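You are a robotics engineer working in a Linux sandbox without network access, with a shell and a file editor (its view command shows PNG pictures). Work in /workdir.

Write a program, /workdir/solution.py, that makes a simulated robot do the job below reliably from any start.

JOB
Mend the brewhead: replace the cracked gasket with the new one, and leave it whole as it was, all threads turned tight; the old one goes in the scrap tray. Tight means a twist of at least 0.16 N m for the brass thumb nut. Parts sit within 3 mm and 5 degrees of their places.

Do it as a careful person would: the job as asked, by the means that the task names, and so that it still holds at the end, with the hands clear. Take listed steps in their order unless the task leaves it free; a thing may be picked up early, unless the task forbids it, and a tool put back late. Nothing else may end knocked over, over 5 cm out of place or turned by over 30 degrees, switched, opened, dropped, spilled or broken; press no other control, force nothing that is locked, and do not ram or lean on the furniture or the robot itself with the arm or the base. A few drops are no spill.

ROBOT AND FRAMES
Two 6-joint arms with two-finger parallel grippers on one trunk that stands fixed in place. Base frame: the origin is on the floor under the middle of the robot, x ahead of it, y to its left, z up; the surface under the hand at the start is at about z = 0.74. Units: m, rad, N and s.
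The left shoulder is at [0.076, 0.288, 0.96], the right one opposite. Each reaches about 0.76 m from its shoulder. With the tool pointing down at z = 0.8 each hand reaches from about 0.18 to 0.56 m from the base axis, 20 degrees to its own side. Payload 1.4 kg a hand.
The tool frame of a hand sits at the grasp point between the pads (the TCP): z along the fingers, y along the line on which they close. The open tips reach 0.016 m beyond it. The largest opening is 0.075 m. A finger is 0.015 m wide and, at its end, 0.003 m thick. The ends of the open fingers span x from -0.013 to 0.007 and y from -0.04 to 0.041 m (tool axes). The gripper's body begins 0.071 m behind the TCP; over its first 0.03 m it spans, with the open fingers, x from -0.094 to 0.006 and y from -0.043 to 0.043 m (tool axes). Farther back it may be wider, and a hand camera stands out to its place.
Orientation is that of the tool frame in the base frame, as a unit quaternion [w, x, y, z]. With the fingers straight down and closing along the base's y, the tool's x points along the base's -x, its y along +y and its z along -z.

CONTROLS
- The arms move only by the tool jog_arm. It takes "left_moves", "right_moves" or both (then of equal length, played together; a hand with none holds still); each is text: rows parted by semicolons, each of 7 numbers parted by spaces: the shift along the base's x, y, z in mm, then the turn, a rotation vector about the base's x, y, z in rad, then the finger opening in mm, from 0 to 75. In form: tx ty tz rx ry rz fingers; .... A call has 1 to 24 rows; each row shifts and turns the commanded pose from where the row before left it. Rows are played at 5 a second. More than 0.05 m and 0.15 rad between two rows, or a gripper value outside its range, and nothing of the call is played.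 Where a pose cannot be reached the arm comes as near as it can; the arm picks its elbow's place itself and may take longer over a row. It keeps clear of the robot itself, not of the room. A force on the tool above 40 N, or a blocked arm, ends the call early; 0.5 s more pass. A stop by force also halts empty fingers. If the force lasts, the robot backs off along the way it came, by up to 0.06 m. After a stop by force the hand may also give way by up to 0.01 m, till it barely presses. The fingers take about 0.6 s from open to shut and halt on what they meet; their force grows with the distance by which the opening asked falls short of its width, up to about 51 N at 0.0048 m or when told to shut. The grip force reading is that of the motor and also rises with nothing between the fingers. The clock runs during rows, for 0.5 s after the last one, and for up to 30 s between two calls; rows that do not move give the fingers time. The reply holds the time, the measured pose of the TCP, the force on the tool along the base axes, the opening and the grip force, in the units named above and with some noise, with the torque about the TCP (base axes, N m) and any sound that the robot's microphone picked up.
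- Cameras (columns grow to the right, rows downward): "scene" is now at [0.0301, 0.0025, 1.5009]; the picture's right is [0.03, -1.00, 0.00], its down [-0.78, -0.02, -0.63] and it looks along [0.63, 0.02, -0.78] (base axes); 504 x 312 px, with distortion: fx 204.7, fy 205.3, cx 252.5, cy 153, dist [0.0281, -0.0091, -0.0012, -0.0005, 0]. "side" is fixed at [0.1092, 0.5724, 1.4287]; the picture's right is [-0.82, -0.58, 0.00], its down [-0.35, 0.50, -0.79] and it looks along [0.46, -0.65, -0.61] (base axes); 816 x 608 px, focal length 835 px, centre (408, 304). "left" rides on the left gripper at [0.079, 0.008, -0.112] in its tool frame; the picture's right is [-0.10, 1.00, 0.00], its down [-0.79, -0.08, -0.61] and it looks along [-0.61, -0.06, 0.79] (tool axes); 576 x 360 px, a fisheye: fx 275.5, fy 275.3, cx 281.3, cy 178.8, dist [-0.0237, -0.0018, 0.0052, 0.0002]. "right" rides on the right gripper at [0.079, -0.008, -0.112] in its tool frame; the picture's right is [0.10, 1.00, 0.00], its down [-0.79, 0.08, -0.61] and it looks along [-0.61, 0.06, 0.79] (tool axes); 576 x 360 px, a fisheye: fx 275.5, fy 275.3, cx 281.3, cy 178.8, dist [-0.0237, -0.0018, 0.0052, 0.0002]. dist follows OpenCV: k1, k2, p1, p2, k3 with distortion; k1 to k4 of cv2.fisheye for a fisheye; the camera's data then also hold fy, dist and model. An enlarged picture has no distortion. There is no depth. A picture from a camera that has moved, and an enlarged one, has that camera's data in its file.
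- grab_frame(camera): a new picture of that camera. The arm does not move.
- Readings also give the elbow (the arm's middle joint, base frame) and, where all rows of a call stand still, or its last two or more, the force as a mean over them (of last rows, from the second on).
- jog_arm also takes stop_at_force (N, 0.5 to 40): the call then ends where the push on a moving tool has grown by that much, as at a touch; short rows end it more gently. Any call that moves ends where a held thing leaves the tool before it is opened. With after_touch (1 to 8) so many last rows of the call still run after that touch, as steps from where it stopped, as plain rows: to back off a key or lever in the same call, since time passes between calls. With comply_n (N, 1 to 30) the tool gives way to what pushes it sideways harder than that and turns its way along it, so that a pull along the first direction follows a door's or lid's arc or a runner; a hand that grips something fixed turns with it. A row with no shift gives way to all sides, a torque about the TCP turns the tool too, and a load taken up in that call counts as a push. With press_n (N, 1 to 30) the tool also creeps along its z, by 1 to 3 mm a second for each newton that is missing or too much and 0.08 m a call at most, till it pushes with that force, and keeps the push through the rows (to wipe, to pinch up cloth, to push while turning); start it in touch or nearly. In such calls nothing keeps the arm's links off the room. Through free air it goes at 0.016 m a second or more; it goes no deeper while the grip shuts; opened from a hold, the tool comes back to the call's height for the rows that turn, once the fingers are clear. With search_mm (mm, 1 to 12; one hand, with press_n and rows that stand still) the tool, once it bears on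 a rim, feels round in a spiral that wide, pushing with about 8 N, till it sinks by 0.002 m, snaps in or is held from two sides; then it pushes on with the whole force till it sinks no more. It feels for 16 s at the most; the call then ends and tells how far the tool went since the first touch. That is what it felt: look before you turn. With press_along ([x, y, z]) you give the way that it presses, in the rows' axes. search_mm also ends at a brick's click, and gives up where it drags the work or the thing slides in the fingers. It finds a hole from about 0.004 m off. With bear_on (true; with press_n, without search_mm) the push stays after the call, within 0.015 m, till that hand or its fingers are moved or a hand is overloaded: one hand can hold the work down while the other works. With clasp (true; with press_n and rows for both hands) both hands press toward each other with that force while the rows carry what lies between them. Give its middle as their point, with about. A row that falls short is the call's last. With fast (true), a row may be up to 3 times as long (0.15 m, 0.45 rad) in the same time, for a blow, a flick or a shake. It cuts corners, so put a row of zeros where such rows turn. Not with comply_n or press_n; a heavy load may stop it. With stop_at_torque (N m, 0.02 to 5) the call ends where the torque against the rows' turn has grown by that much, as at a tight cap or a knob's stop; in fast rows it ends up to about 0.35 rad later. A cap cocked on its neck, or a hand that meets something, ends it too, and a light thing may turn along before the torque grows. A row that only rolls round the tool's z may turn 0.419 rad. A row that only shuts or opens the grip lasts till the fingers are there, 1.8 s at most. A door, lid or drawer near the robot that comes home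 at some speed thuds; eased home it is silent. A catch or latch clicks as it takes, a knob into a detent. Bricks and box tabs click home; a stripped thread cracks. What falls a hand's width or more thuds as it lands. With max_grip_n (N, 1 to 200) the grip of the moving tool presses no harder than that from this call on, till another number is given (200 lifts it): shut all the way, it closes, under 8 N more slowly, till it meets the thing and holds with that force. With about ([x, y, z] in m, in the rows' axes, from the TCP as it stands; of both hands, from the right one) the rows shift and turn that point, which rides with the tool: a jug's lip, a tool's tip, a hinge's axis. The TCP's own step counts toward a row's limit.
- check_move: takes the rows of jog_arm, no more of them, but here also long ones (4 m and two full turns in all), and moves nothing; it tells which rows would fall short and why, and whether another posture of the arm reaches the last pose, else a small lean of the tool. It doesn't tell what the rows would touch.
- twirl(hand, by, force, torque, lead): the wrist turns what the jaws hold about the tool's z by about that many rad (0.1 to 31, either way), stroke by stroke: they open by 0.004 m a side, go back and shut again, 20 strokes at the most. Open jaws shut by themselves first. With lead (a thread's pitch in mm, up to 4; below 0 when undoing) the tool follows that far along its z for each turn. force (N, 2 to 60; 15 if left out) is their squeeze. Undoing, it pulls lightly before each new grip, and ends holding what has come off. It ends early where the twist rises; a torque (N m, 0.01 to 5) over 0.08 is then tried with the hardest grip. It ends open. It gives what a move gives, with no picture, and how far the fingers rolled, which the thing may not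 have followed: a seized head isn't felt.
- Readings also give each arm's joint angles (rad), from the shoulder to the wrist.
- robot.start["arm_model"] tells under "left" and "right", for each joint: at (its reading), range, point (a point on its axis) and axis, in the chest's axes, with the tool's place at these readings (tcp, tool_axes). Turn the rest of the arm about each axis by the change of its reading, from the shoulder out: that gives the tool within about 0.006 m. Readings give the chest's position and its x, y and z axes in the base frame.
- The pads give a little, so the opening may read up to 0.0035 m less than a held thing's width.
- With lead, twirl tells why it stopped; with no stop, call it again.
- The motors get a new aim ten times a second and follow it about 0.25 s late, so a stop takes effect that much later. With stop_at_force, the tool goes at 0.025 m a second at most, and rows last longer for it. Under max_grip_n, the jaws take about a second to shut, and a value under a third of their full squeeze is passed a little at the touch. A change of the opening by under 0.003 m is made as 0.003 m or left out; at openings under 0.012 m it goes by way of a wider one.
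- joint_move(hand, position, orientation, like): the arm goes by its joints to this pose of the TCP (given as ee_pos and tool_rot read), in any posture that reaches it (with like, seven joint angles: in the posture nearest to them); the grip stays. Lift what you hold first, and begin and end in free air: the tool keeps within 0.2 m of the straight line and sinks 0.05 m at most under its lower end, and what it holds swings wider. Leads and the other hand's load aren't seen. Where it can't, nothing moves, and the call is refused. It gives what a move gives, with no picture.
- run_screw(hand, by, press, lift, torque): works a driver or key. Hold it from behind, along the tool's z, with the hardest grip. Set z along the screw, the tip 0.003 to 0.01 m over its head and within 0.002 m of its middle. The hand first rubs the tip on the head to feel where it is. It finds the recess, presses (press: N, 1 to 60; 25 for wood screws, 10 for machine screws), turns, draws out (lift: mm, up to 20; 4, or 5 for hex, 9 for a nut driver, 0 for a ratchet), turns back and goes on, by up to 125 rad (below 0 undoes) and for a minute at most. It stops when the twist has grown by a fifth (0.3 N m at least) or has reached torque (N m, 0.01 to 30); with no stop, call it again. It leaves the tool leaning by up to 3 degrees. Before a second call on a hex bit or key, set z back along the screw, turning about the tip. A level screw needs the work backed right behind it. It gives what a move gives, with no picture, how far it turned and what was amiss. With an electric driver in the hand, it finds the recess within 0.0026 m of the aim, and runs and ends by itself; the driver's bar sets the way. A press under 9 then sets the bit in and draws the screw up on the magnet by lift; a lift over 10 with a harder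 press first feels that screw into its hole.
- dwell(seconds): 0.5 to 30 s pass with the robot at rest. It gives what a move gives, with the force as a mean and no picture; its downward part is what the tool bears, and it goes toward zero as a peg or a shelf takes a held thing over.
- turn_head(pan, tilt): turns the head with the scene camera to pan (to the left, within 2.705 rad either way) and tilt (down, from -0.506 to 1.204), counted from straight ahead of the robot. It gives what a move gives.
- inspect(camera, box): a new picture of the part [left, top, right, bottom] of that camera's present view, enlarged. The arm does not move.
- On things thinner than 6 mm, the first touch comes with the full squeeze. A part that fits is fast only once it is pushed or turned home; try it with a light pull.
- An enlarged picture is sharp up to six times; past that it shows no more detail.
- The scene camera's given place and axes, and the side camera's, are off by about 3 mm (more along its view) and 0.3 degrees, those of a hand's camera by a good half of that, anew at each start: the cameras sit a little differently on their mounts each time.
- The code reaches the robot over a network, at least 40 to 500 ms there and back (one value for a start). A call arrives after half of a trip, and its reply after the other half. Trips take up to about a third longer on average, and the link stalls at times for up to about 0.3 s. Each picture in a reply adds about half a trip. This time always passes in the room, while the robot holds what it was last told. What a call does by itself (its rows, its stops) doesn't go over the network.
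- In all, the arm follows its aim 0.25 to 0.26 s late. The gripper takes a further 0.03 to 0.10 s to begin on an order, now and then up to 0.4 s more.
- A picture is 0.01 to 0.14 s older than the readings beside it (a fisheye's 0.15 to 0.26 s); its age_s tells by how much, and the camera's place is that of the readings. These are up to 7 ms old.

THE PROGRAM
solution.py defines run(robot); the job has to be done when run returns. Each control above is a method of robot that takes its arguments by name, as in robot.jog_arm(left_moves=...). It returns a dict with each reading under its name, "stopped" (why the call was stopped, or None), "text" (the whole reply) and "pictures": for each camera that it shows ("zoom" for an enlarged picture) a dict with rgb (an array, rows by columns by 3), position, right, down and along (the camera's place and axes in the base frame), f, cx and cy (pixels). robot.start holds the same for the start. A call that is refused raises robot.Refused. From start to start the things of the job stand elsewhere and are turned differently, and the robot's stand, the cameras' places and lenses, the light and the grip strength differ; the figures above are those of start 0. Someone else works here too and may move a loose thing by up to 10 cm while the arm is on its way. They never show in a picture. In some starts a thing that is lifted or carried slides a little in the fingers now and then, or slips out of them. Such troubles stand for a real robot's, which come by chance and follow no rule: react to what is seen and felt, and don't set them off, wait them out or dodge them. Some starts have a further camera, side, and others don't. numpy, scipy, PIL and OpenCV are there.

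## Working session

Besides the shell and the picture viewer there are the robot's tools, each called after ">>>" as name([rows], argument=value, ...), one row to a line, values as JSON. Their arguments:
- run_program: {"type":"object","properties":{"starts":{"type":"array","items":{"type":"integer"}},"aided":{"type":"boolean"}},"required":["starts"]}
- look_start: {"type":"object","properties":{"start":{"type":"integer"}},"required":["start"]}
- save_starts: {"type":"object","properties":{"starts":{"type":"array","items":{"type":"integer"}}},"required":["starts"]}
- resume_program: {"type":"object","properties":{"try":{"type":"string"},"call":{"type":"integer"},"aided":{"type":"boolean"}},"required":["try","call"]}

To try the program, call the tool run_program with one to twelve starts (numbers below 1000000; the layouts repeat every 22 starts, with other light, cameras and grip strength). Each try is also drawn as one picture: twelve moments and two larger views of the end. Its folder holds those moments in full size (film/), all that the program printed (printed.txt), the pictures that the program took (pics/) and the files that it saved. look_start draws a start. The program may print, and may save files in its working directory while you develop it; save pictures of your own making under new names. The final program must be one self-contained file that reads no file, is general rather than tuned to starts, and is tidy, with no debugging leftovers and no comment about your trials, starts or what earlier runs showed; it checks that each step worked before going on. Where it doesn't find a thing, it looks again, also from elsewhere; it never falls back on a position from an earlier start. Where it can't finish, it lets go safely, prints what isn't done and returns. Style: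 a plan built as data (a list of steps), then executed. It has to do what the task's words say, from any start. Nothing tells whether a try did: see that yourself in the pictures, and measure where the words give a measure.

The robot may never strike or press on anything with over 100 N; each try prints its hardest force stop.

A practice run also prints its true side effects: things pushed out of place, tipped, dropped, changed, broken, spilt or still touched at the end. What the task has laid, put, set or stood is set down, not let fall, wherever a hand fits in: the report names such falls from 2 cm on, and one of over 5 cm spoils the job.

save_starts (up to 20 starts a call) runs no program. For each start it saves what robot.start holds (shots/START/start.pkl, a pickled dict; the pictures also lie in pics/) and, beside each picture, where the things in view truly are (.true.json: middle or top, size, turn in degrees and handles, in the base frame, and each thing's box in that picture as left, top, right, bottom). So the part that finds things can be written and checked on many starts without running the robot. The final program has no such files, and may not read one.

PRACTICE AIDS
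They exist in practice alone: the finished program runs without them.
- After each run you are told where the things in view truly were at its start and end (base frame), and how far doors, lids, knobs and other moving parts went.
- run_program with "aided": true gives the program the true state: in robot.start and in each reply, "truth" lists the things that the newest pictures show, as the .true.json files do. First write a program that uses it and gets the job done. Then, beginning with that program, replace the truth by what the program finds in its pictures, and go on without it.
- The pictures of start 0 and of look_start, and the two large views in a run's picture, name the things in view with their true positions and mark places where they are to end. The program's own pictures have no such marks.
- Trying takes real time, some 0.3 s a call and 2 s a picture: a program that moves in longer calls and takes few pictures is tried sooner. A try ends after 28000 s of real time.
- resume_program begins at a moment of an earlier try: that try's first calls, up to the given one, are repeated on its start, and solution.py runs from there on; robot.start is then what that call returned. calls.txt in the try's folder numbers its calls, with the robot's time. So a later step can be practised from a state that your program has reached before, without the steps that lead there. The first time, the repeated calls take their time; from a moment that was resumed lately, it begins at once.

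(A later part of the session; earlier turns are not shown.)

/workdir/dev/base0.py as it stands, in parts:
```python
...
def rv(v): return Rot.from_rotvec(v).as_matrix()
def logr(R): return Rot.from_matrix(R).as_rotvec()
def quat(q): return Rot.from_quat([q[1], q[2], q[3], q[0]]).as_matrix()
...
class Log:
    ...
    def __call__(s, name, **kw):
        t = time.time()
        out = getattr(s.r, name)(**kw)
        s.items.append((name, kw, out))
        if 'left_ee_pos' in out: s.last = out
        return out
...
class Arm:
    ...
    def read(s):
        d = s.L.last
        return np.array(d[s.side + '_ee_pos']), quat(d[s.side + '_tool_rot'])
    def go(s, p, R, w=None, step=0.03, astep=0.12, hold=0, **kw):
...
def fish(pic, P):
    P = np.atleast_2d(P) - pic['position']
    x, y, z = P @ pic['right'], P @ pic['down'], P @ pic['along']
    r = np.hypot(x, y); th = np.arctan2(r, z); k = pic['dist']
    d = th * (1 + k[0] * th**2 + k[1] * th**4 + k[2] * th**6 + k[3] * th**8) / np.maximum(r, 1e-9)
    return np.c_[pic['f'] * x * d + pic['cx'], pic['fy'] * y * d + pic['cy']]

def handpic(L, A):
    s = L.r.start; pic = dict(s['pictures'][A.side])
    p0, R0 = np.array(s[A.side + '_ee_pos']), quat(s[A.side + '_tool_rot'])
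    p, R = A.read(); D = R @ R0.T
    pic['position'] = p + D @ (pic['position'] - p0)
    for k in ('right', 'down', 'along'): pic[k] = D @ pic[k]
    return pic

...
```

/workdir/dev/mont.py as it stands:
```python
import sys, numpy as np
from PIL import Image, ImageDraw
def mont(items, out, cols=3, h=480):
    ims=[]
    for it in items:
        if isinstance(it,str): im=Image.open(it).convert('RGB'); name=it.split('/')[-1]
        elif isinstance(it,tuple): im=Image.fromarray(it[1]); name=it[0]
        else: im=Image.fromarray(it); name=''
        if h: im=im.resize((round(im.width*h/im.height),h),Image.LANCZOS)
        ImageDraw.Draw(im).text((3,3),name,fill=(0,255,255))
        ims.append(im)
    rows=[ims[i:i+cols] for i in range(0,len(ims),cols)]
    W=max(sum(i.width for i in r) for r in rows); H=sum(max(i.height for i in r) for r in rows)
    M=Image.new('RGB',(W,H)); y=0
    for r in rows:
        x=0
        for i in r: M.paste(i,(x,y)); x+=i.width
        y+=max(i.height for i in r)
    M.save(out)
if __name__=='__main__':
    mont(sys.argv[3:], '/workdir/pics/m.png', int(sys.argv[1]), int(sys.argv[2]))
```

View /workdir/pics/m1.png

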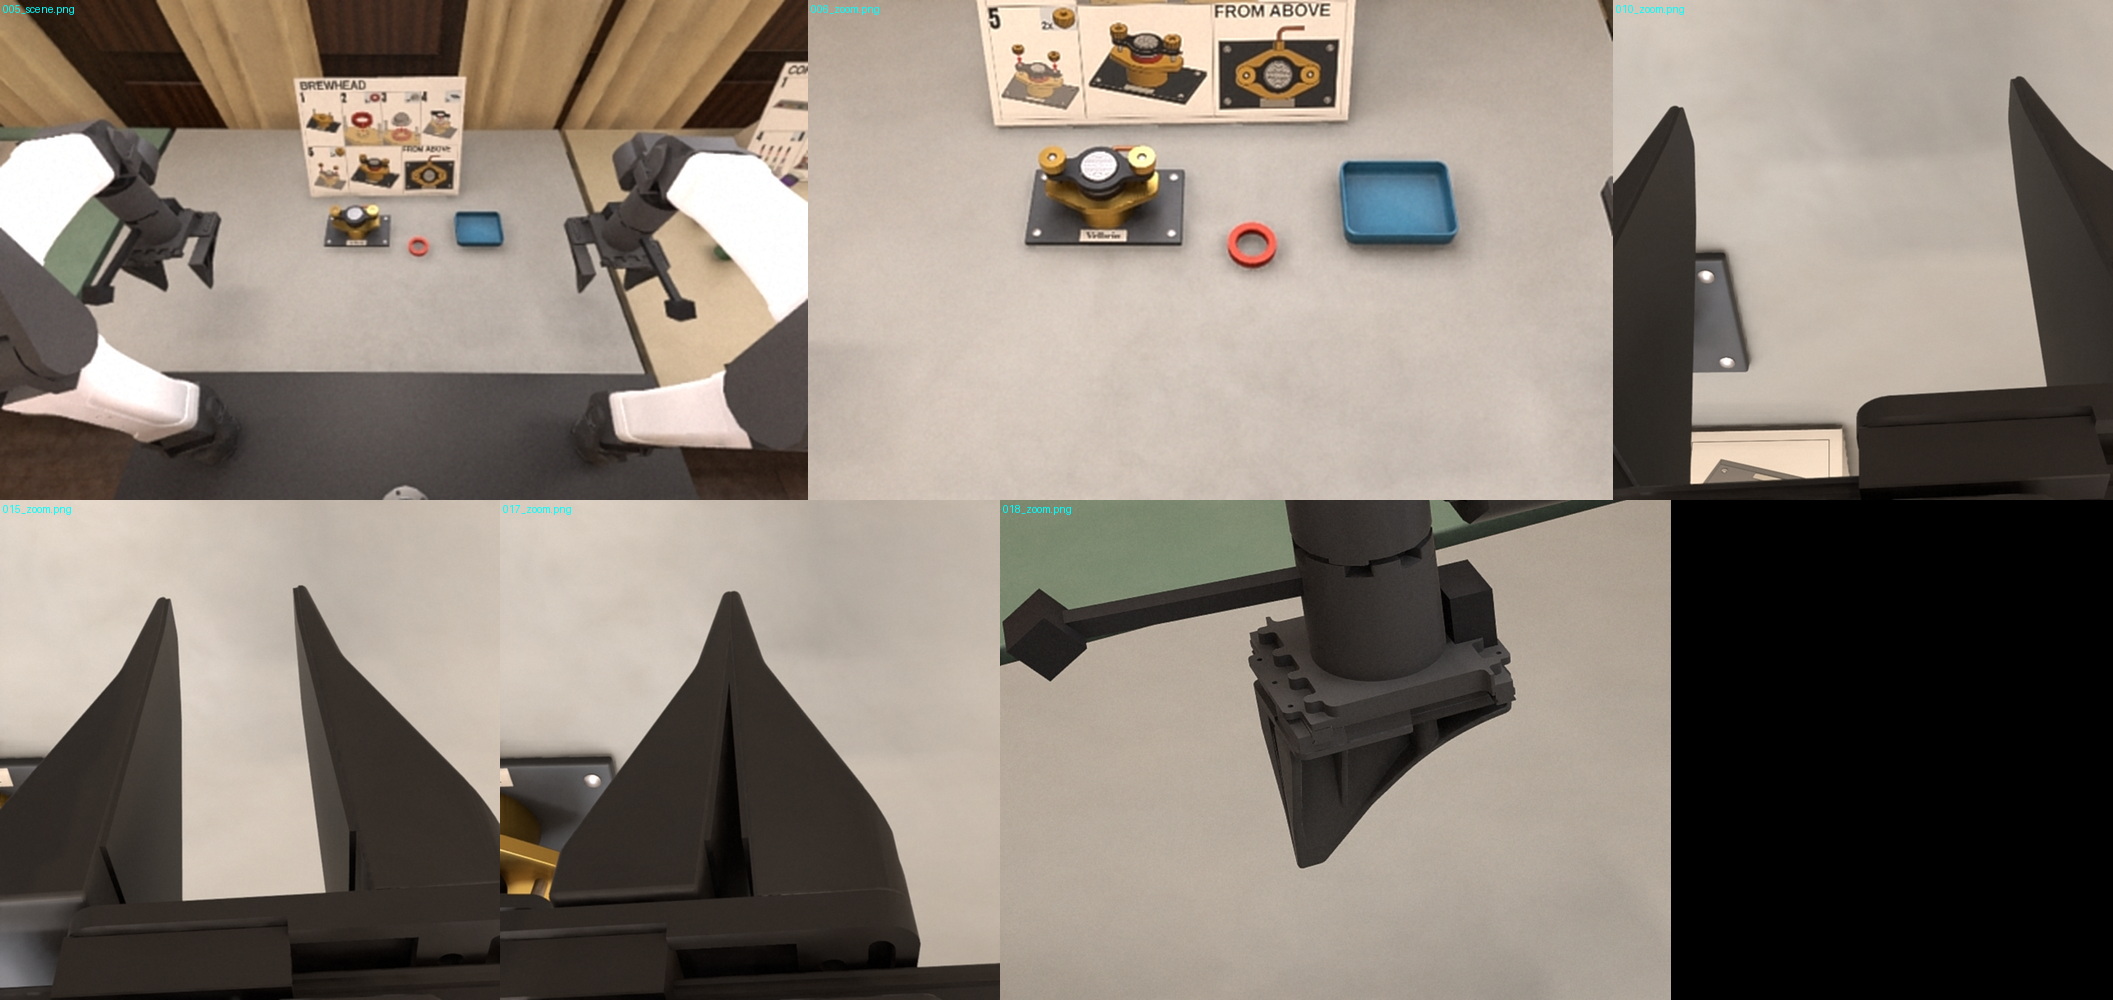

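View /workdir/pics/m.png

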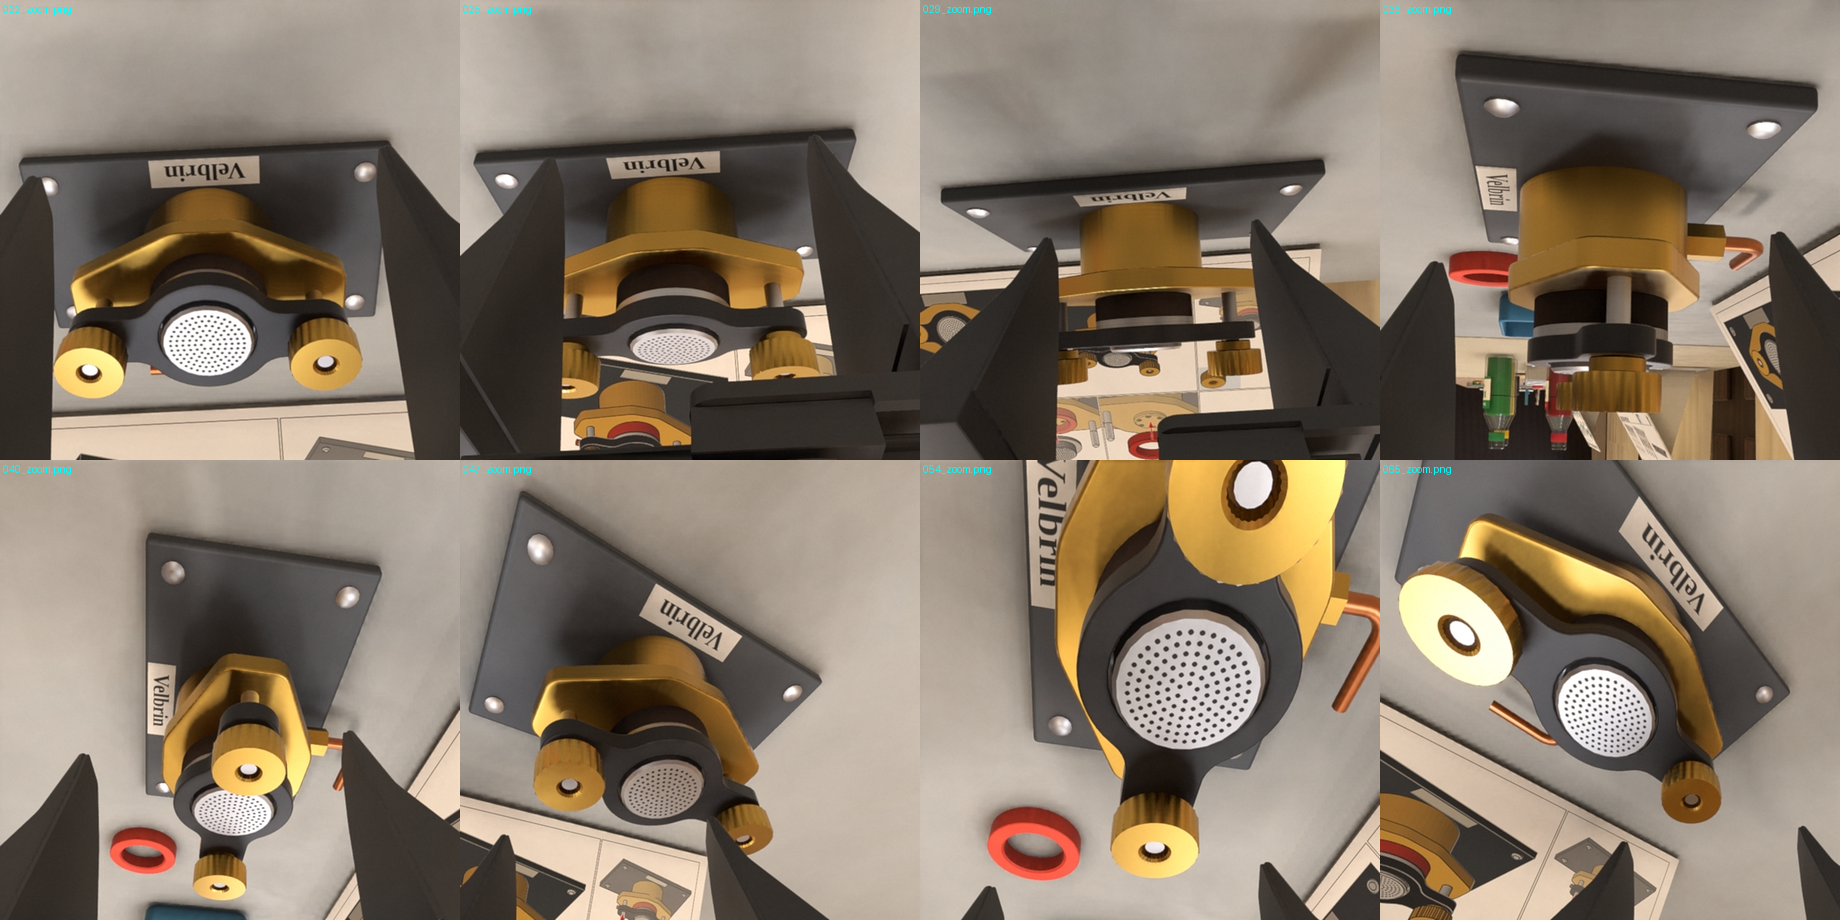

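```bash
cd /workdir && cat > dev/geo.py <<'EOF'
import pickle, sys, math, numpy as np, cv2
sys.path.insert(0,'/workdir/dev')
from base0 import *
from mont import mont
from scipy.spatial import ConvexHull
def T(R=np.eye(3), p=(0,0,0)):
    M=np.eye(4); M[:3,:3]=R; M[:3,3]=p; return M
inv=np.linalg.inv
def ap(M,P): return np.asarray(P)@M[:3,:3].T+M[:3,3]
def campose(pic):
    R=np.c_[pic['right'],pic['down'],pic['along']]; u,_,v=np.linalg.svd(R)
    return T(u@v, pic['position']*1000)
def toolpose(d,side='left'): return T(quat(d[side+'_tool_rot']), np.array(d[side+'_ee_pos'])*1000)
def circle(r,n=24,c=(0,0)):
    a=np.arange(n)*2*np.pi/n; return np.c_[c[0]+r*np.cos(a),c[1]+r*np.sin(a)]
def prism(o,z0,z1):
    P=np.r_[np.c_[o,np.full(len(o),z0)],np.c_[o,np.full(len(o),z1)]]
    return np.unique(ConvexHull(P).equations.round(6),axis=0)
class Shape:
    def __init__(s): s.P=[]; s.D=[]; s.solids=[]; s.cyl=[]; s.tag=[]
    def ring(s,r,z,c=(0,0),n=40,tag=''):
        a=np.arange(n)*2*np.pi/n
        s.P+=list(np.c_[c[0]+r*np.cos(a),c[1]+r*np.sin(a),np.full(n,z)]); s.D+=list(np.c_[-np.sin(a),np.cos(a),0*a]); s.tag+=[tag]*n
    def line(s,a,b,n,tag=''):
        a,b=np.array(a,float),np.array(b,float)
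        for t in (np.arange(n)+1)/(n+1): s.P.append(a+(b-a)*t); s.D.append((b-a)/np.linalg.norm(b-a)); s.tag.append(tag)
    def loop(s,o,z,ns,tag=''):
        for i in range(len(o)): s.line([*o[i],z],[*o[(i+1)%len(o)],z],ns[i%len(ns)],tag)
    def edges(s,eye):
        P=list(s.P); D=list(s.D); tag=list(s.tag)
        for c,r,z0,z1,n,tg in s.cyl:
            d=eye[:2]-c; a=math.atan2(d[1],d[0]); b=math.acos(min(1,r/np.linalg.norm(d)))
            for sg in (1,-1):
                for t in (np.arange(n)+1)/(n+1):
                    P.append([c[0]+r*math.cos(a+sg*b),c[1]+r*math.sin(a+sg*b),z0+(z1-z0)*t]); D.append([0,0,sg]); tag.append(tg)
        return np.array(P),np.array(D,float),np.array(tag)
def hidden(eye,P,solids,shrink=0.25):
    h=np.zeros(len(P),bool)
    for E in solids:
        a=E[:,:3]@eye+E[:,3]+shrink; b=(P-eye)@E[:,:3].T
        b=np.where(abs(b)<1e-9,1e-9,b); t=-a/b
        h|=np.where(b<0,t,0).max(1)<np.minimum(np.where(b>0,t,1).min(1),1)
    return h
def fingers(w,m=3):
    out=[]
    for sg in (1,-1):
        pts=[(x,sg*(w/2+y),z) for x,y,z in [(7+m,-m,16+m),(7+m,3+m,16+m),(-5-m,-m,16+m),(-5-m,3+m,16+m),(3+m,-m,-72),(3+m,32+m,-72),(-75,-m,-72),(-75,32+m,-72)]]
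        out.append(ConvexHull(pts).equations)
    out.append(prism(np.array([(-95,-70),(10,-70),(10,70),(-95,70)]),-150,-64))
    return out
class View:
    def __init__(s,pic):
        s.pic=pic; s.f,s.c=pic['f'],np.array([pic['cx'],pic['cy']])-0.5
        im=cv2.GaussianBlur(pic['rgb'].astype(np.float32),(0,0),0.8)
        s.im=im@np.array([[.33,.4,.7],[.34,.4,-.7],[.33,-.8,0]],np.float32)
        s.h,s.w=im.shape[:2]
    def px(s,P): return s.f*P[:,:2]/P[:,2:]+s.c
    def profile(s,uv,n,R):
        k=np.arange(-R-1,R+2,dtype=np.float32); t=np.c_[-n[:,1],n[:,0]]; acc=0
        for o in (-2,0,2):
            q=(uv+o*t)[:,None]+k[None,:,None]*n[:,None]
            acc=acc+cv2.remap(s.im,q[...,0].astype(np.float32),q[...,1].astype(np.float32),cv2.INTER_LINEAR,borderMode=cv2.BORDER_REPLICATE)
        return (acc[:,2:]-acc[:,:-2])/6
    def match(s,uv,n,R):
        g=np.linalg.norm(s.profile(uv,n,R),axis=2)
        k=np.arange(-R+1,R); mid=g[:,1:-1]
        pk=(mid>=g[:,:-2])&(mid>g[:,2:])
        sc=np.where(pk,np.minimum(mid,15),0)*np.exp(-0.5*(k/(0.5*R))**2)
        i=sc.argmax(1); r=np.arange(len(i)); a,b,c=g[r,i],g[r,i+1],g[r,i+2]
        off=k[i]+0.5*(a-c)/np.minimum(a-2*b+c,-1e-6)
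        return np.clip(off,-R,R), np.where(pk[r,i],np.clip((b-2.5)/8,0,1),0)
G0=dict(pa=53,pb=85,pt=6,pa0=53,pb0=85,lx0=-50,lx1=-33,ly=28,lz=6.2,sx=41,sy=73,sr=5,pr=30,fa=40,fb=14,fc=14,fd=64,fz0=40.5,fz1=49.5,nz0=80,nz1=92,nr=14,ns=14,hr=17.5,hz=78,str=4,stz=90,sttop=3,gr=26,cr=28)
def head(g,solid=True):
    s=Shape(); rect=lambda a,b:np.array([(a,b),(-a,b),(-a,-b),(a,-b)])
    s.loop(rect(g['pa'],g['pb']),g['pt'],(25,40),'ptop'); s.loop(rect(g['pa0'],g['pb0']),0,(25,40),'pbot')
    s.loop([(g['lx1'],g['ly']),(g['lx0'],g['ly']),(g['lx0'],-g['ly']),(g['lx1'],-g['ly'])],g['lz'],(8,20),'label')
    for c in rect(g['sx'],g['sy']): s.ring(g['sr'],g['lz'],c,12,'screw')
    a,b,c,d=g['fa'],g['fb'],g['fc'],g['fd']
    o=np.array([(a,b),(c,d),(-c,d),(-a,b),(-a,-b),(-c,-d),(c,-d),(a,-b)])
    s.loop(o,g['fz0'],(12,5),'fbot'); s.loop(o,g['fz1'],(12,5),'ftop')
    s.ring(g['pr'],g['lz'],tag='ped'); s.cyl.append((np.zeros(2),g['pr'],6,40,8,'peds'))
    s.ring(g['hr'],g['hz'],tag='screen'); s.ring(g['gr'],50,tag='gasket'); s.ring(g['cr'],75,tag='clamp')
    for y in (46,-46):
        c=np.array([0,y]); s.ring(g['nr'],g['nz1'],c,tag='ntop'); s.ring(g['ns'],g['nz0'],c,tag='nbot'); s.cyl.append((c,g['ns'],80,92,5,'nside'))
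        s.cyl.append((c,g['str'],50,66,5,'stud')); s.ring(g['sttop'],g['stz'],c,12,'stop')
    if solid:
        s.solids=[prism(rect(g['pa'],g['pb']),0,g['pt']),prism(circle(g['pr']),0,45),prism(o,g['fz0'],g['fz1']),prism(circle(26),50,66),prism(circle(28),66,75),prism(circle(17.5),66,78),
              prism(np.r_[circle(12,c=(0,46)),circle(12,c=(0,-46))],66,75.5)]+[prism(circle(13.8,c=(0,y)),g['nz0'],89) for y in (46,-46)]
    return s
def observe(v,M,shape,occ,R):
    """M: object in camera; occ: list of (solids, pose in camera)"""
    eye=inv(M)[:3,3]; P,D,tag=shape.edges(eye)
    Q=ap(M,P); uv=v.px(Q); t=v.px(ap(M,P+0.1*D))-uv; t/=np.linalg.norm(t,axis=1)[:,None]+1e-12
    ok=~hidden(eye,P,shape.solids)&(Q[:,2]>10)&(uv>3).all(1)&(uv<[v.w-4,v.h-4]).all(1)
    for sol,N in occ: ok&=~hidden(inv(N)[:3,3],ap(inv(N),Q),sol)
    crease=hidden(eye,P+(P-eye)*0.03,shape.solids[:1]+shape.solids[2:3])&np.isin(tag,['ptop','ftop'])
    ok&=~crease
    idx=np.where(ok)[0]; n=np.c_[t[:,1],-t[:,0]][idx]
    off,w=v.match(uv[idx],n,R)
    return idx,Q[idx],uv[idx],n,off,w,tag[idx]
def fit(v,M,shape,occ,ranges=(24,16,12,8,6,4,4,3)):
    for R in ranges:
        idx,Q,uv,n,off,w,tag=observe(v,M,shape,occ,R)
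        g=np.c_[n,-(n*Q[:,:2]).sum(1)/Q[:,2]]*v.f/Q[:,2:]; c=Q.mean(0)
        J=np.c_[g,np.cross(Q-c,g)]; x=np.zeros(6)
        for it in range(5):
            ww=w/(1+((off-J@x)/(R/5))**2)
            x=np.linalg.solve((J*ww[:,None]).T@J+np.diag([.1]*3+[3000]*3),(J*ww[:,None]).T@off)
        M=T(p=c+x[:3])@T(rv(x[3:]))@T(p=-c)@M
    return M,np.mean((abs(off)<1.2)&(w>0.1))
def coarse(v,M,shape,occ):
    best=[]
    gx=cv2.Sobel(v.im,-1,1,0)/8; gy=cv2.Sobel(v.im,-1,0,1)/8
    maps=[cv2.GaussianBlur(cv2.dilate(np.minimum(np.linalg.norm(gx*math.cos(a)+gy*math.sin(a),axis=2),15)**2/15*(np.linalg.norm(gx*math.cos(a)+gy*math.sin(a),axis=2)>2.5*np.linalg.norm(-gx*math.sin(a)+gy*math.cos(a),axis=2)),np.ones((9,9))),(0,0),4) for a in np.arange(8)*np.pi/8]
    maps=np.array(maps)
    idx,Q,uv,n,off,w,tag=observe(v,M,shape,occ,3)
    b=np.round(np.arctan2(n[:,1],n[:,0])/(np.pi/8)).astype(int)%8
    for du in range(-90,91,6):
        for dv in range(-90,91,6):
            q=np.clip(uv+[du,dv],0,[v.w-1,v.h-1]).astype(int)
            best.append((maps[b,q[:,1],q[:,0]].mean(),du,dv))
    best.sort(reverse=True); out=[]; used=[]
    for sc,du,dv in best:
        if any(abs(du-a)+abs(dv-b)<18 for a,b in used): continue
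        used.append((du,dv)); z=Q[:,2].mean()
        out.append(fit(v,T(p=[du*z/v.f,dv*z/v.f,0])@M,shape,occ))
        if len(out)>=4: break
    return max(out,key=lambda o:o[1])
def draw(v,M,shape,occ):
    idx,Q,uv,n,off,w,tag=observe(v,M,shape,occ,3); im=v.pic['rgb'].copy()
    for p,o,ww in zip(uv,off,w): cv2.circle(im,tuple(np.round(p*16).astype(int)),12,(0,255,0) if abs(o)<1.2 and ww>.1 else (255,0,255),-1,cv2.LINE_AA,4)
    return im
W=T(p=[550,130,740])
def load(run):
    L=pickle.load(open(run+'/log.pkl','rb')); out=[]; last=None
    for name,kw,o in L:
        if 'left_ee_pos' in o: last=o
        if name=='inspect': out.append((kw,o['pictures']['zoom'],last))
    return L,out
if __name__=='__main__':
    L,zs=load('/workdir/runs/002_start0'); pic=zs[0][1]; C=campose(pic)
    def back(u,v,z):
        u=(u-576)*608/576; v=(v-576)*608/576
        d=C[:3,:3]@[(u-pic['cx'])/pic['f'],(v-pic['cy'])/pic['f'],1]; return (C[:3,3]+d*(740+z-C[2,3])/d[2]-[550,130,740]).round(1)
    for a in [(684,990,6),(912,1135,6),(1234,811,6),(732,979,7),(906,1089,7),(1187,811,7),(999,986,6),(1032,1006,6),(1126,910,6),(1094,893,6),(851,798,92),(1042,632,92),(807,900,50),(860,937,50),(958,909,50),(1057,846,50),(1101,720,50)]: print(a,back(*a))
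EOF
python3 dev/geo.py
```

```text
(684, 990, 6) [49.  83.9  6. ]
(912, 1135, 6) [-49.8  84.1   6. ]
(1234, 811, 6) [-50.5 -84.4   6. ]
(732, 979, 7) [38.8 72.1  7. ]
(906, 1089, 7) [-37.2  72.6   7. ]
(1187, 811, 7) [-37.7 -74.1   7. ]
(999, 986, 6) [-33.8  23.3   6. ]
(1032, 1006, 6) [-47.9  23.5   6. ]
(1126, 910, 6) [-47.6 -26.5   6. ]
(1094, 893, 6) [-34.1 -26.2   6. ]
(851, 798, 92) [-0.3 45.5 92. ]
(1042, 632, 92) [ -0.4 -46.9  92. ]
(807, 900, 50) [11.9 58.6 50. ]
(860, 937, 50) [-12.1  60.3  50. ]
(958, 909, 50) [-29.5  33.9  50. ]
(1057, 846, 50) [-38.1  -4.9  50. ]
(1101, 720, 50) [-13.8 -58.6  50. ]
```

```bash
cd /workdir && cat > dev/geo2.py <<'EOF'
from geo import *
import glob
g=dict(G0); g.update(pa=49.6,pb=84.6,pa0=49.6,pb0=84.6,lx0=-48,lx1=-34,ly=25,sx=38,fa=39,fb=12,fc=13,fd=61,lz=6)
views=[]
sh=head(g)
for run in sorted(glob.glob('/workdir/runs/003_*')):
    L,zs=load(run)
    for i,(kw,pic,last) in enumerate(zs):
        if i==1 or i>=7:
            v=View(pic); C=campose(pic); occ=[(fingers(75),inv(C)@toolpose(last))] if i>=7 else []
            M,sc=coarse(v,inv(C)@W,sh,occ)
            views.append(dict(run=run,i=i,v=v,M=M,occ=occ,C=C,last=last,sc=sc))
    print(run,[round(x['sc'],2) for x in views if x['run']==run])
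pickle.dump((g,[{k:(x if k!='v' else x.pic) for k,x in d.items()} for d in views]),open('/workdir/dev/views.pkl','wb'))
mont([draw(d['v'],d['M'],sh,d['occ']) for d in views[14:26]],'/workdir/pics/m.png',4,460)
EOF
cd dev && time python3 geo2.py | sed 's/np.float64//g'
```

```text
/workdir/runs/003_start0 [(0.18), (0.7), (0.5), (0.63), (0.65), (0.52), (0.65), (0.62), (0.6), (0.54), (0.25), (0.59), (0.62), (0.67)]
/workdir/runs/003_start1 [(0.61), (0.68), (0.53), (0.6), (0.65), (0.54), (0.66), (0.59), (0.63), (0.56), (0.29), (0.65), (0.66), (0.62)]
/workdir/runs/003_start2 [(0.61), (0.72), (0.59), (0.68), (0.67), (0.51), (0.66), (0.67), (0.65), (0.74), (0.53), (0.66), (0.68), (0.66)]
/workdir/runs/003_start4 [(0.43), (0.64), (0.49), (0.61), (0.67), (0.48), (0.63), (0.57), (0.57), (0.66), (0.43), (0.56), (0.6), (0.58)]
/workdir/runs/003_start5 [(0.66), (0.63), (0.52), (0.6), (0.56), (0.5), (0.59), (0.58), (0.58), (0.65), (0.44), (0.59), (0.6), (0.6)]
/workdir/runs/003_start8 [(0.1), (0.62), (0.47), (0.59), (0.67), (0.54), (0.64), (0.66), (0.58), (0.31), (0.2), (0.61), (0.64), (0.6)]
real	0m23.749s
user	0m23.260s
sys	0m0.664s
```

View /workdir/pics/m.png

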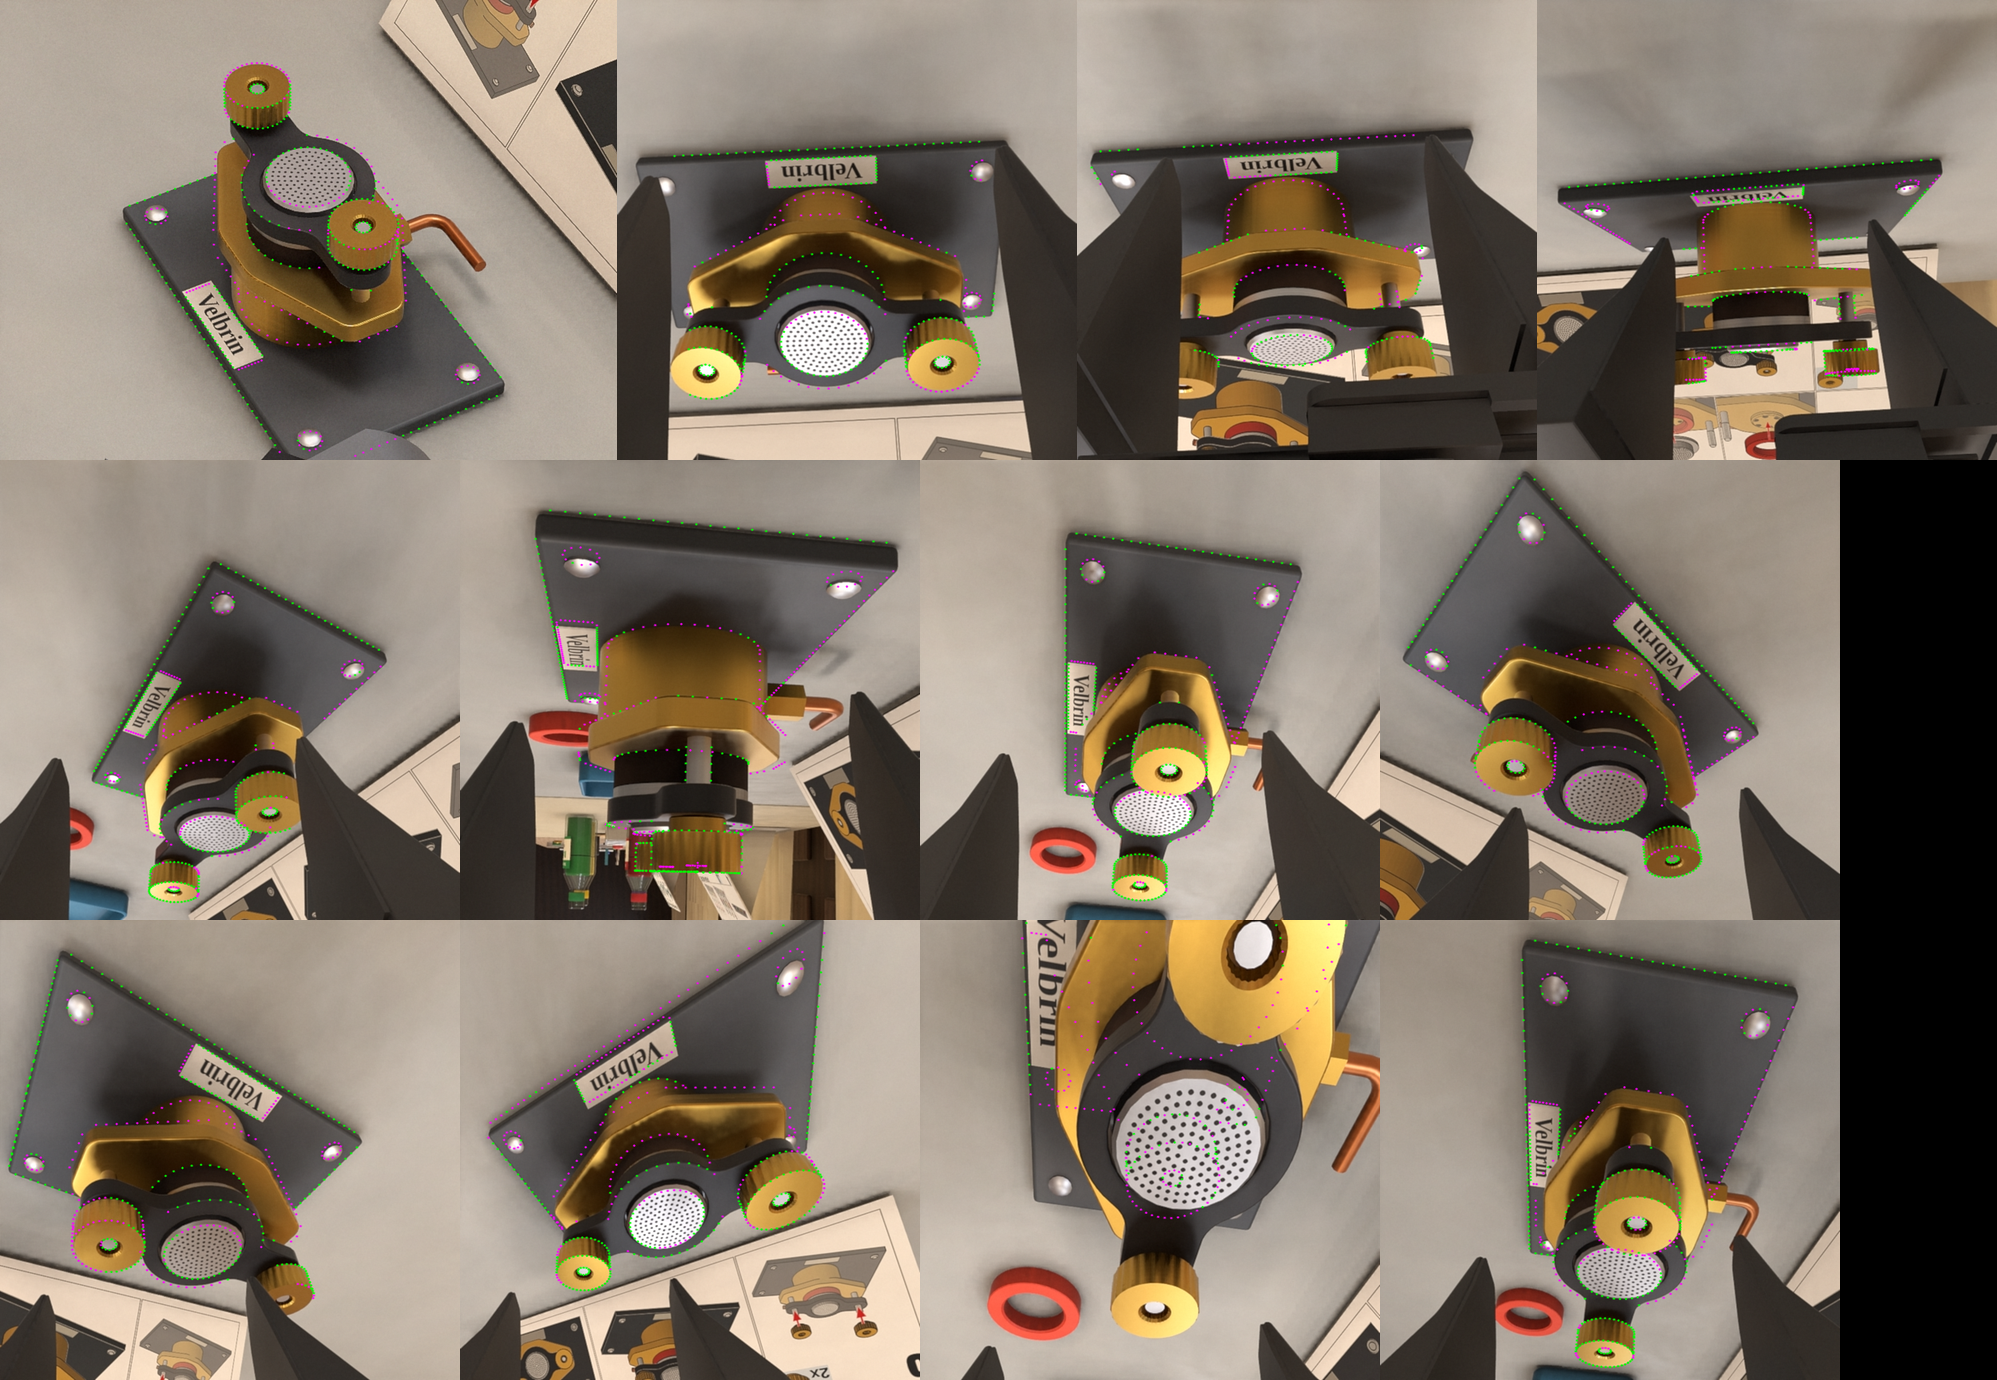

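```bash
cd /workdir && cat > dev/geo3.py <<'EOF'
from geo import *
g,views=pickle.load(open('/workdir/dev/views.pkl','rb'))
for d in views: d['v']=View(d['v'])
allv=views
views=[d for d in views if d['sc']>0.45]
g.update(pt=7.5,lz=8,fa=35,fb=14,pr=29)
keys=list(g)
for R in (10,10,8,8,6,6,5,4,4,3,3,3):
    sh=head(g); dsh=[head({**g,k:g[k]+0.01},False) for k in keys]
    H=np.eye(len(keys))*1.0; b=np.zeros(len(keys)); stats={}
    for d in views:
        v=d['v']; d['M'],d['sc']=fit(v,d['M'],sh,d['occ'],(R,R)); M=d['M']
        idx,Q,uv,n,off,w,tag=observe(v,M,sh,d['occ'],R); eye=inv(M)[:3,3]
        gg=np.c_[n,-(n*Q[:,:2]).sum(1)/Q[:,2]]*v.f/Q[:,2:]
        Jp=np.c_[gg,np.cross(Q-Q.mean(0),gg)]
        Jg=np.array([((ap(M,s.edges(eye)[0][idx])-Q)*gg).sum(1)/0.01 for s in dsh]).T
        ww=w/(1+(off/(R/4))**2); A=(Jp*ww[:,None]).T@Jp; B=(Jp*ww[:,None]).T@Jg
        H+=(Jg*ww[:,None]).T@Jg-B.T@np.linalg.solve(A,B); b+=(Jg*ww[:,None]).T@off-B.T@np.linalg.solve(A,(Jp*ww[:,None]).T@off)
        for t,o,x in zip(tag,off,w): stats.setdefault(str(t),[]).append(abs(o)<1 and x>.1)
    x=np.linalg.solve(H,b)
    for k,dx in zip(keys,x): g[k]+=dx*1.3
print({k:round(float(v),2) for k,v in g.items()}); print({k:round(float(np.mean(v)),2) for k,v in stats.items()})
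sh=head(g)
for d in allv:
    if d['sc']<0.6: d['M'],d['sc']=coarse(d['v'],inv(d['C'])@W,sh,d['occ'])
run=None
for d in allv:
    if d['i']>=7 and d['run'][-1] in '015':
        if d['run']!=run: run=d['run']; print(run)
        Tr=toolpose(d['last']); Tt=W@inv(d['M'])@inv(d['C'])@Tr
        print(d['i'],round(d['sc'],2),(Tt[:3,3]-Tr[:3,3]).round(1),np.degrees(logr(Tt[:3,:3]@Tr[:3,:3].T)).round(2),np.degrees(logr(Tr[:3,:3].T@Tt[:3,:3])).round(2), d['last']['left_joint angles'])
pickle.dump((g,[{k:(x if k!='v' else x.pic) for k,x in d.items()} for d in allv]),open('/workdir/dev/views2.pkl','wb'))
mont([draw(d['v'],d['M'],sh,d['occ']) for d in [allv[i] for i in (14,15,19,20,21,23)]],'/workdir/pics/m.png',3,576)
EOF
cd dev && time python3 geo3.py
```

```text
{'pa': 49.89, 'pb': 84.97, 'pt': 6.95, 'pa0': 48.78, 'pb0': 84.74, 'lx0': -48.71, 'lx1': -34.52, 'ly': 25.11, 'lz': 8.62, 'sx': 38.07, 'sy': 73.1, 'sr': 4.75, 'pr': 33.08, 'fa': 35.76, 'fb': 14.19, 'fc': 12.84, 'fd': 59.77, 'fz0': 40.53, 'fz1': 49.8, 'nz0': 80.89, 'nz1': 92.72, 'nr': 13.56, 'ns': 13.8, 'hr': 17.82, 'hz': 78.33, 'str': 3.8, 'stz': 90.73, 'sttop': 2.96, 'gr': 25.66, 'cr': 27.72}
{'ptop': 0.96, 'label': 1.0, 'screw': 0.73, 'fbot': 0.74, 'ftop': 0.82, 'ped': 0.71, 'screen': 0.88, 'gasket': 0.68, 'clamp': 0.74, 'ntop': 0.85, 'nbot': 0.86, 'stop': 0.78, 'nside': 0.83, 'stud': 0.84, 'peds': 0.78, 'pbot': 0.99}
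/workdir/runs/003_start0
7 0.94 [-1.1  6.3  1.7] [2.29 3.9  1.99] [-2.32  3.87 -2.02] [0.379, 0.759, 0.0, 1.094, 1.278, 1.562, 0.38]
8 0.87 [-2.4  8.1 -4.9] [1.82 4.11 2.01] [-2.38  4.12 -1.28] [0.426, 0.597, 0.0, 1.707, 0.529, 1.71, 0.403]
9 0.76 [  1.1   8.4 -13.3] [1.19 4.66 1.56] [-1.99  4.65 -0.16] [0.492, 0.504, 0.0, 2.182, -0.318, 1.932, 0.351]
10 0.9 [-5.4  4.5 -3.3] [1.42 5.08 1.84] [ 2.83  3.81 -2.95] [0.202, 0.648, 0.0, 1.433, 0.819, 1.318, -0.806]
11 0.78 [-3.4 -0.5 -4.4] [0.22 6.27 1.22] [ 3.49  1.36 -5.17] [-0.052, 0.866, 0.0, 1.344, 0.798, 0.798, -1.389]
12 0.87 [-9.   8.9 -3. ] [1.59 5.17 2.14] [ 4.09  2.48 -3.31] [0.204, 0.916, 0.0, 0.908, 1.211, 1.326, -1.18]
13 0.89 [-3.4  8.6 -4.3] [2.01 3.77 1.97] [-4.6   0.87 -0.44] [0.44, 0.96, 0.0, 0.831, 1.251, 1.904, 1.295]
14 0.86 [-7.6 10.1 -7.1] [1.91 4.09 2.18] [-4.31  2.54 -0.4 ] [0.463, 1.04, 0.0, 0.698, 1.155, 1.934, 0.955]
15 0.95 [-4.9  7.2 -8. ] [1.95 4.62 1.82] [-0.68  5.02 -1.67] [0.421, 0.878, 0.0, 1.03, 0.801, 1.574, 0.002]
16 0.33 [-13.7   9.3 -11.3] [2.3  2.5  1.91] [ 1.06  2.71 -2.6 ] [0.372, 1.054, 0.0, 0.677, 1.171, 1.204, -0.977]
17 0.85 [-10.9   7.7  -4.8] [1.82 5.46 1.92] [ 4.08  2.75 -3.54] [0.223, 0.96, 0.0, 0.857, 1.192, 1.25, -1.145]
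18 0.89 [-4.8  4.9 -5.7] [1.06 4.85 1.88] [-0.5   4.97 -1.82] [0.248, 0.831, 0.0, 1.1, 0.871, 1.573, 0.003]
19 0.89 [-5.7  5.3 -4.5] [1.19 4.18 2.08] [-4.44  1.76 -0.59] [0.278, 0.944, 0.0, 0.862, 1.182, 1.888, 1.129]
/workdir/runs/003_start1
7 0.95 [-1.   8.   0.7] [0.28 3.88 2.54] [-0.29  3.86 -2.57] [0.377, 0.759, 0.0, 1.094, 1.279, 1.566, 0.374]
8 0.88 [-2.5  9.8 -5.4] [-0.09  4.38  2.04] [-0.59  4.38 -1.94] [0.424, 0.592, 0.0, 1.712, 0.525, 1.712, 0.4]
9 0.77 [  0.8   9.9 -13. ] [-0.24  4.67  0.82] [-0.47  4.67 -0.74] [0.49, 0.503, 0.0, 2.185, -0.318, 1.925, 0.349]
10 0.88 [-4.4  6.  -3.9] [-0.56  4.79  2.02] [ 3.47  1.93 -3.41] [0.201, 0.644, 0.0, 1.436, 0.822, 1.316, -0.815]
11 0.84 [-1.6  1.6 -2.8] [-1.45  5.53  1.57] [ 2.96 -0.42 -5.12] [-0.052, 0.866, 0.0, 1.339, 0.805, 0.801, -1.391]
12 0.93 [-4.3  9.3 -3.9] [-0.41  4.76  2.39] [ 3.96  0.44 -3.56] [0.202, 0.906, 0.0, 0.929, 1.197, 1.325, -1.185]
13 0.9 [-1.8  9.3 -5.1] [0.07 3.76 2.21] [-3.5   2.35 -1.11] [0.436, 0.963, 0.0, 0.822, 1.255, 1.901, 1.293]
14 0.87 [-3.9 11.7 -8.2] [0.03 4.07 2.25] [-2.86  3.47 -1.17] [0.461, 1.03, 0.0, 0.709, 1.148, 1.932, 0.951]
15 0.96 [-3.6  9.  -8.2] [0.11 4.63 1.62] [ 0.94  4.29 -2.2 ] [0.419, 0.874, 0.0, 1.03, 0.805, 1.576, 0.002]
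16 0.32 [-20.7  -9.5  23.2] [-0.19 -1.06  2.76] [-2.08 -0.35 -2.08] [0.372, 1.038, 0.0, 0.698, 1.157, 1.21, -0.974]
17 0.91 [-6.4  8.8 -5.4] [-0.24  5.12  2.26] [ 3.98  0.67 -3.89] [0.223, 0.967, 0.0, 0.838, 1.197, 1.246, -1.143]
18 0.91 [-3.8  7.6 -6.4] [-0.85  4.57  1.99] [ 1.18  4.23 -2.51] [0.25, 0.827, 0.0, 1.108, 0.867, 1.574, -0.002]
19 0.9 [-4.1  6.6 -5.5] [-0.66  3.84  2.28] [-3.14  2.98 -1.29] [0.276, 0.953, 0.0, 0.846, 1.192, 1.887, 1.121]
/workdir/runs/003_start5
7 0.88 [-2.7 -4.4 -0. ] [-1.63 -2.03  2.48] [ 1.61 -2.05 -2.48] [0.38, 0.77, 0.0, 1.079, 1.292, 1.571, 0.374]
8 0.84 [-3.8 -5.4  2.9] [-2.42 -1.75  2.33] [ 1.51 -1.76 -2.99] [0.424, 0.59, 0.0, 1.716, 0.525, 1.705, 0.403]
9 0.79 [-5.8 -4.2  6.9] [-3.42 -1.46  1.22] [ 1.38 -1.46 -3.36] [0.49, 0.497, 0.0, 2.189, -0.325, 1.925, 0.349]
10 0.83 [-5.7 -1.2  2.6] [-1.11 -1.43  2.18] [-1.39 -1.67 -1.83] [0.197, 0.646, 0.0, 1.431, 0.822, 1.314, -0.817]
11 0.8 [-5.7  2.2  2. ] [-0.18 -0.67  1.57] [-1.55 -0.29 -0.68] [-0.056, 0.873, 0.0, 1.332, 0.813, 0.798, -1.401]
12 0.84 [-4.7  1.7  1.3] [-0.86 -1.58  2.38] [-1.99 -1.09 -1.94] [0.204, 0.913, 0.0, 0.911, 1.213, 1.328, -1.185]
13 0.81 [-0.3 -4.9  1.3] [-2.43 -2.54  2.35] [ 2.51  0.22 -3.39] [0.438, 0.96, 0.0, 0.833, 1.251, 1.902, 1.295]
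14 0.78 [-2.1 -5.6  1.5] [-2.76 -2.23  2.16] [ 2.28 -0.55 -3.43] [0.461, 1.037, 0.0, 0.703, 1.148, 1.927, 0.944]
15 0.89 [-5.9 -5.5  2.7] [-2.25 -1.31  1.86] [ 0.61 -2.09 -2.35] [0.419, 0.878, 0.0, 1.035, 0.798, 1.578, 0.003]
16 0.8 [-6.1 -1.6  1.1] [-1.15 -0.91  1.95] [-1.46 -1.28 -1.47] [0.37, 1.04, 0.0, 0.695, 1.164, 1.203, -0.979]
17 0.82 [-5.2  0.5  1. ] [-0.85 -1.27  2.19] [-1.79 -1.07 -1.67] [0.223, 0.976, 0.0, 0.82, 1.208, 1.246, -1.148]
18 0.87 [-3.9 -2.7  2.3] [-1.9  -1.72  2.29] [ 0.59 -2.14 -2.62] [0.246, 0.833, 0.0, 1.094, 0.874, 1.567, 0.003]
19 0.89 [ 0.3 -3.7  1.6] [-2.16 -2.82  2.29] [ 2.54 -0.19 -3.37] [0.276, 0.939, 0.0, 0.871, 1.175, 1.887, 1.122]
real	0m23.459s
user	0m23.289s
sys	0m0.368s
```

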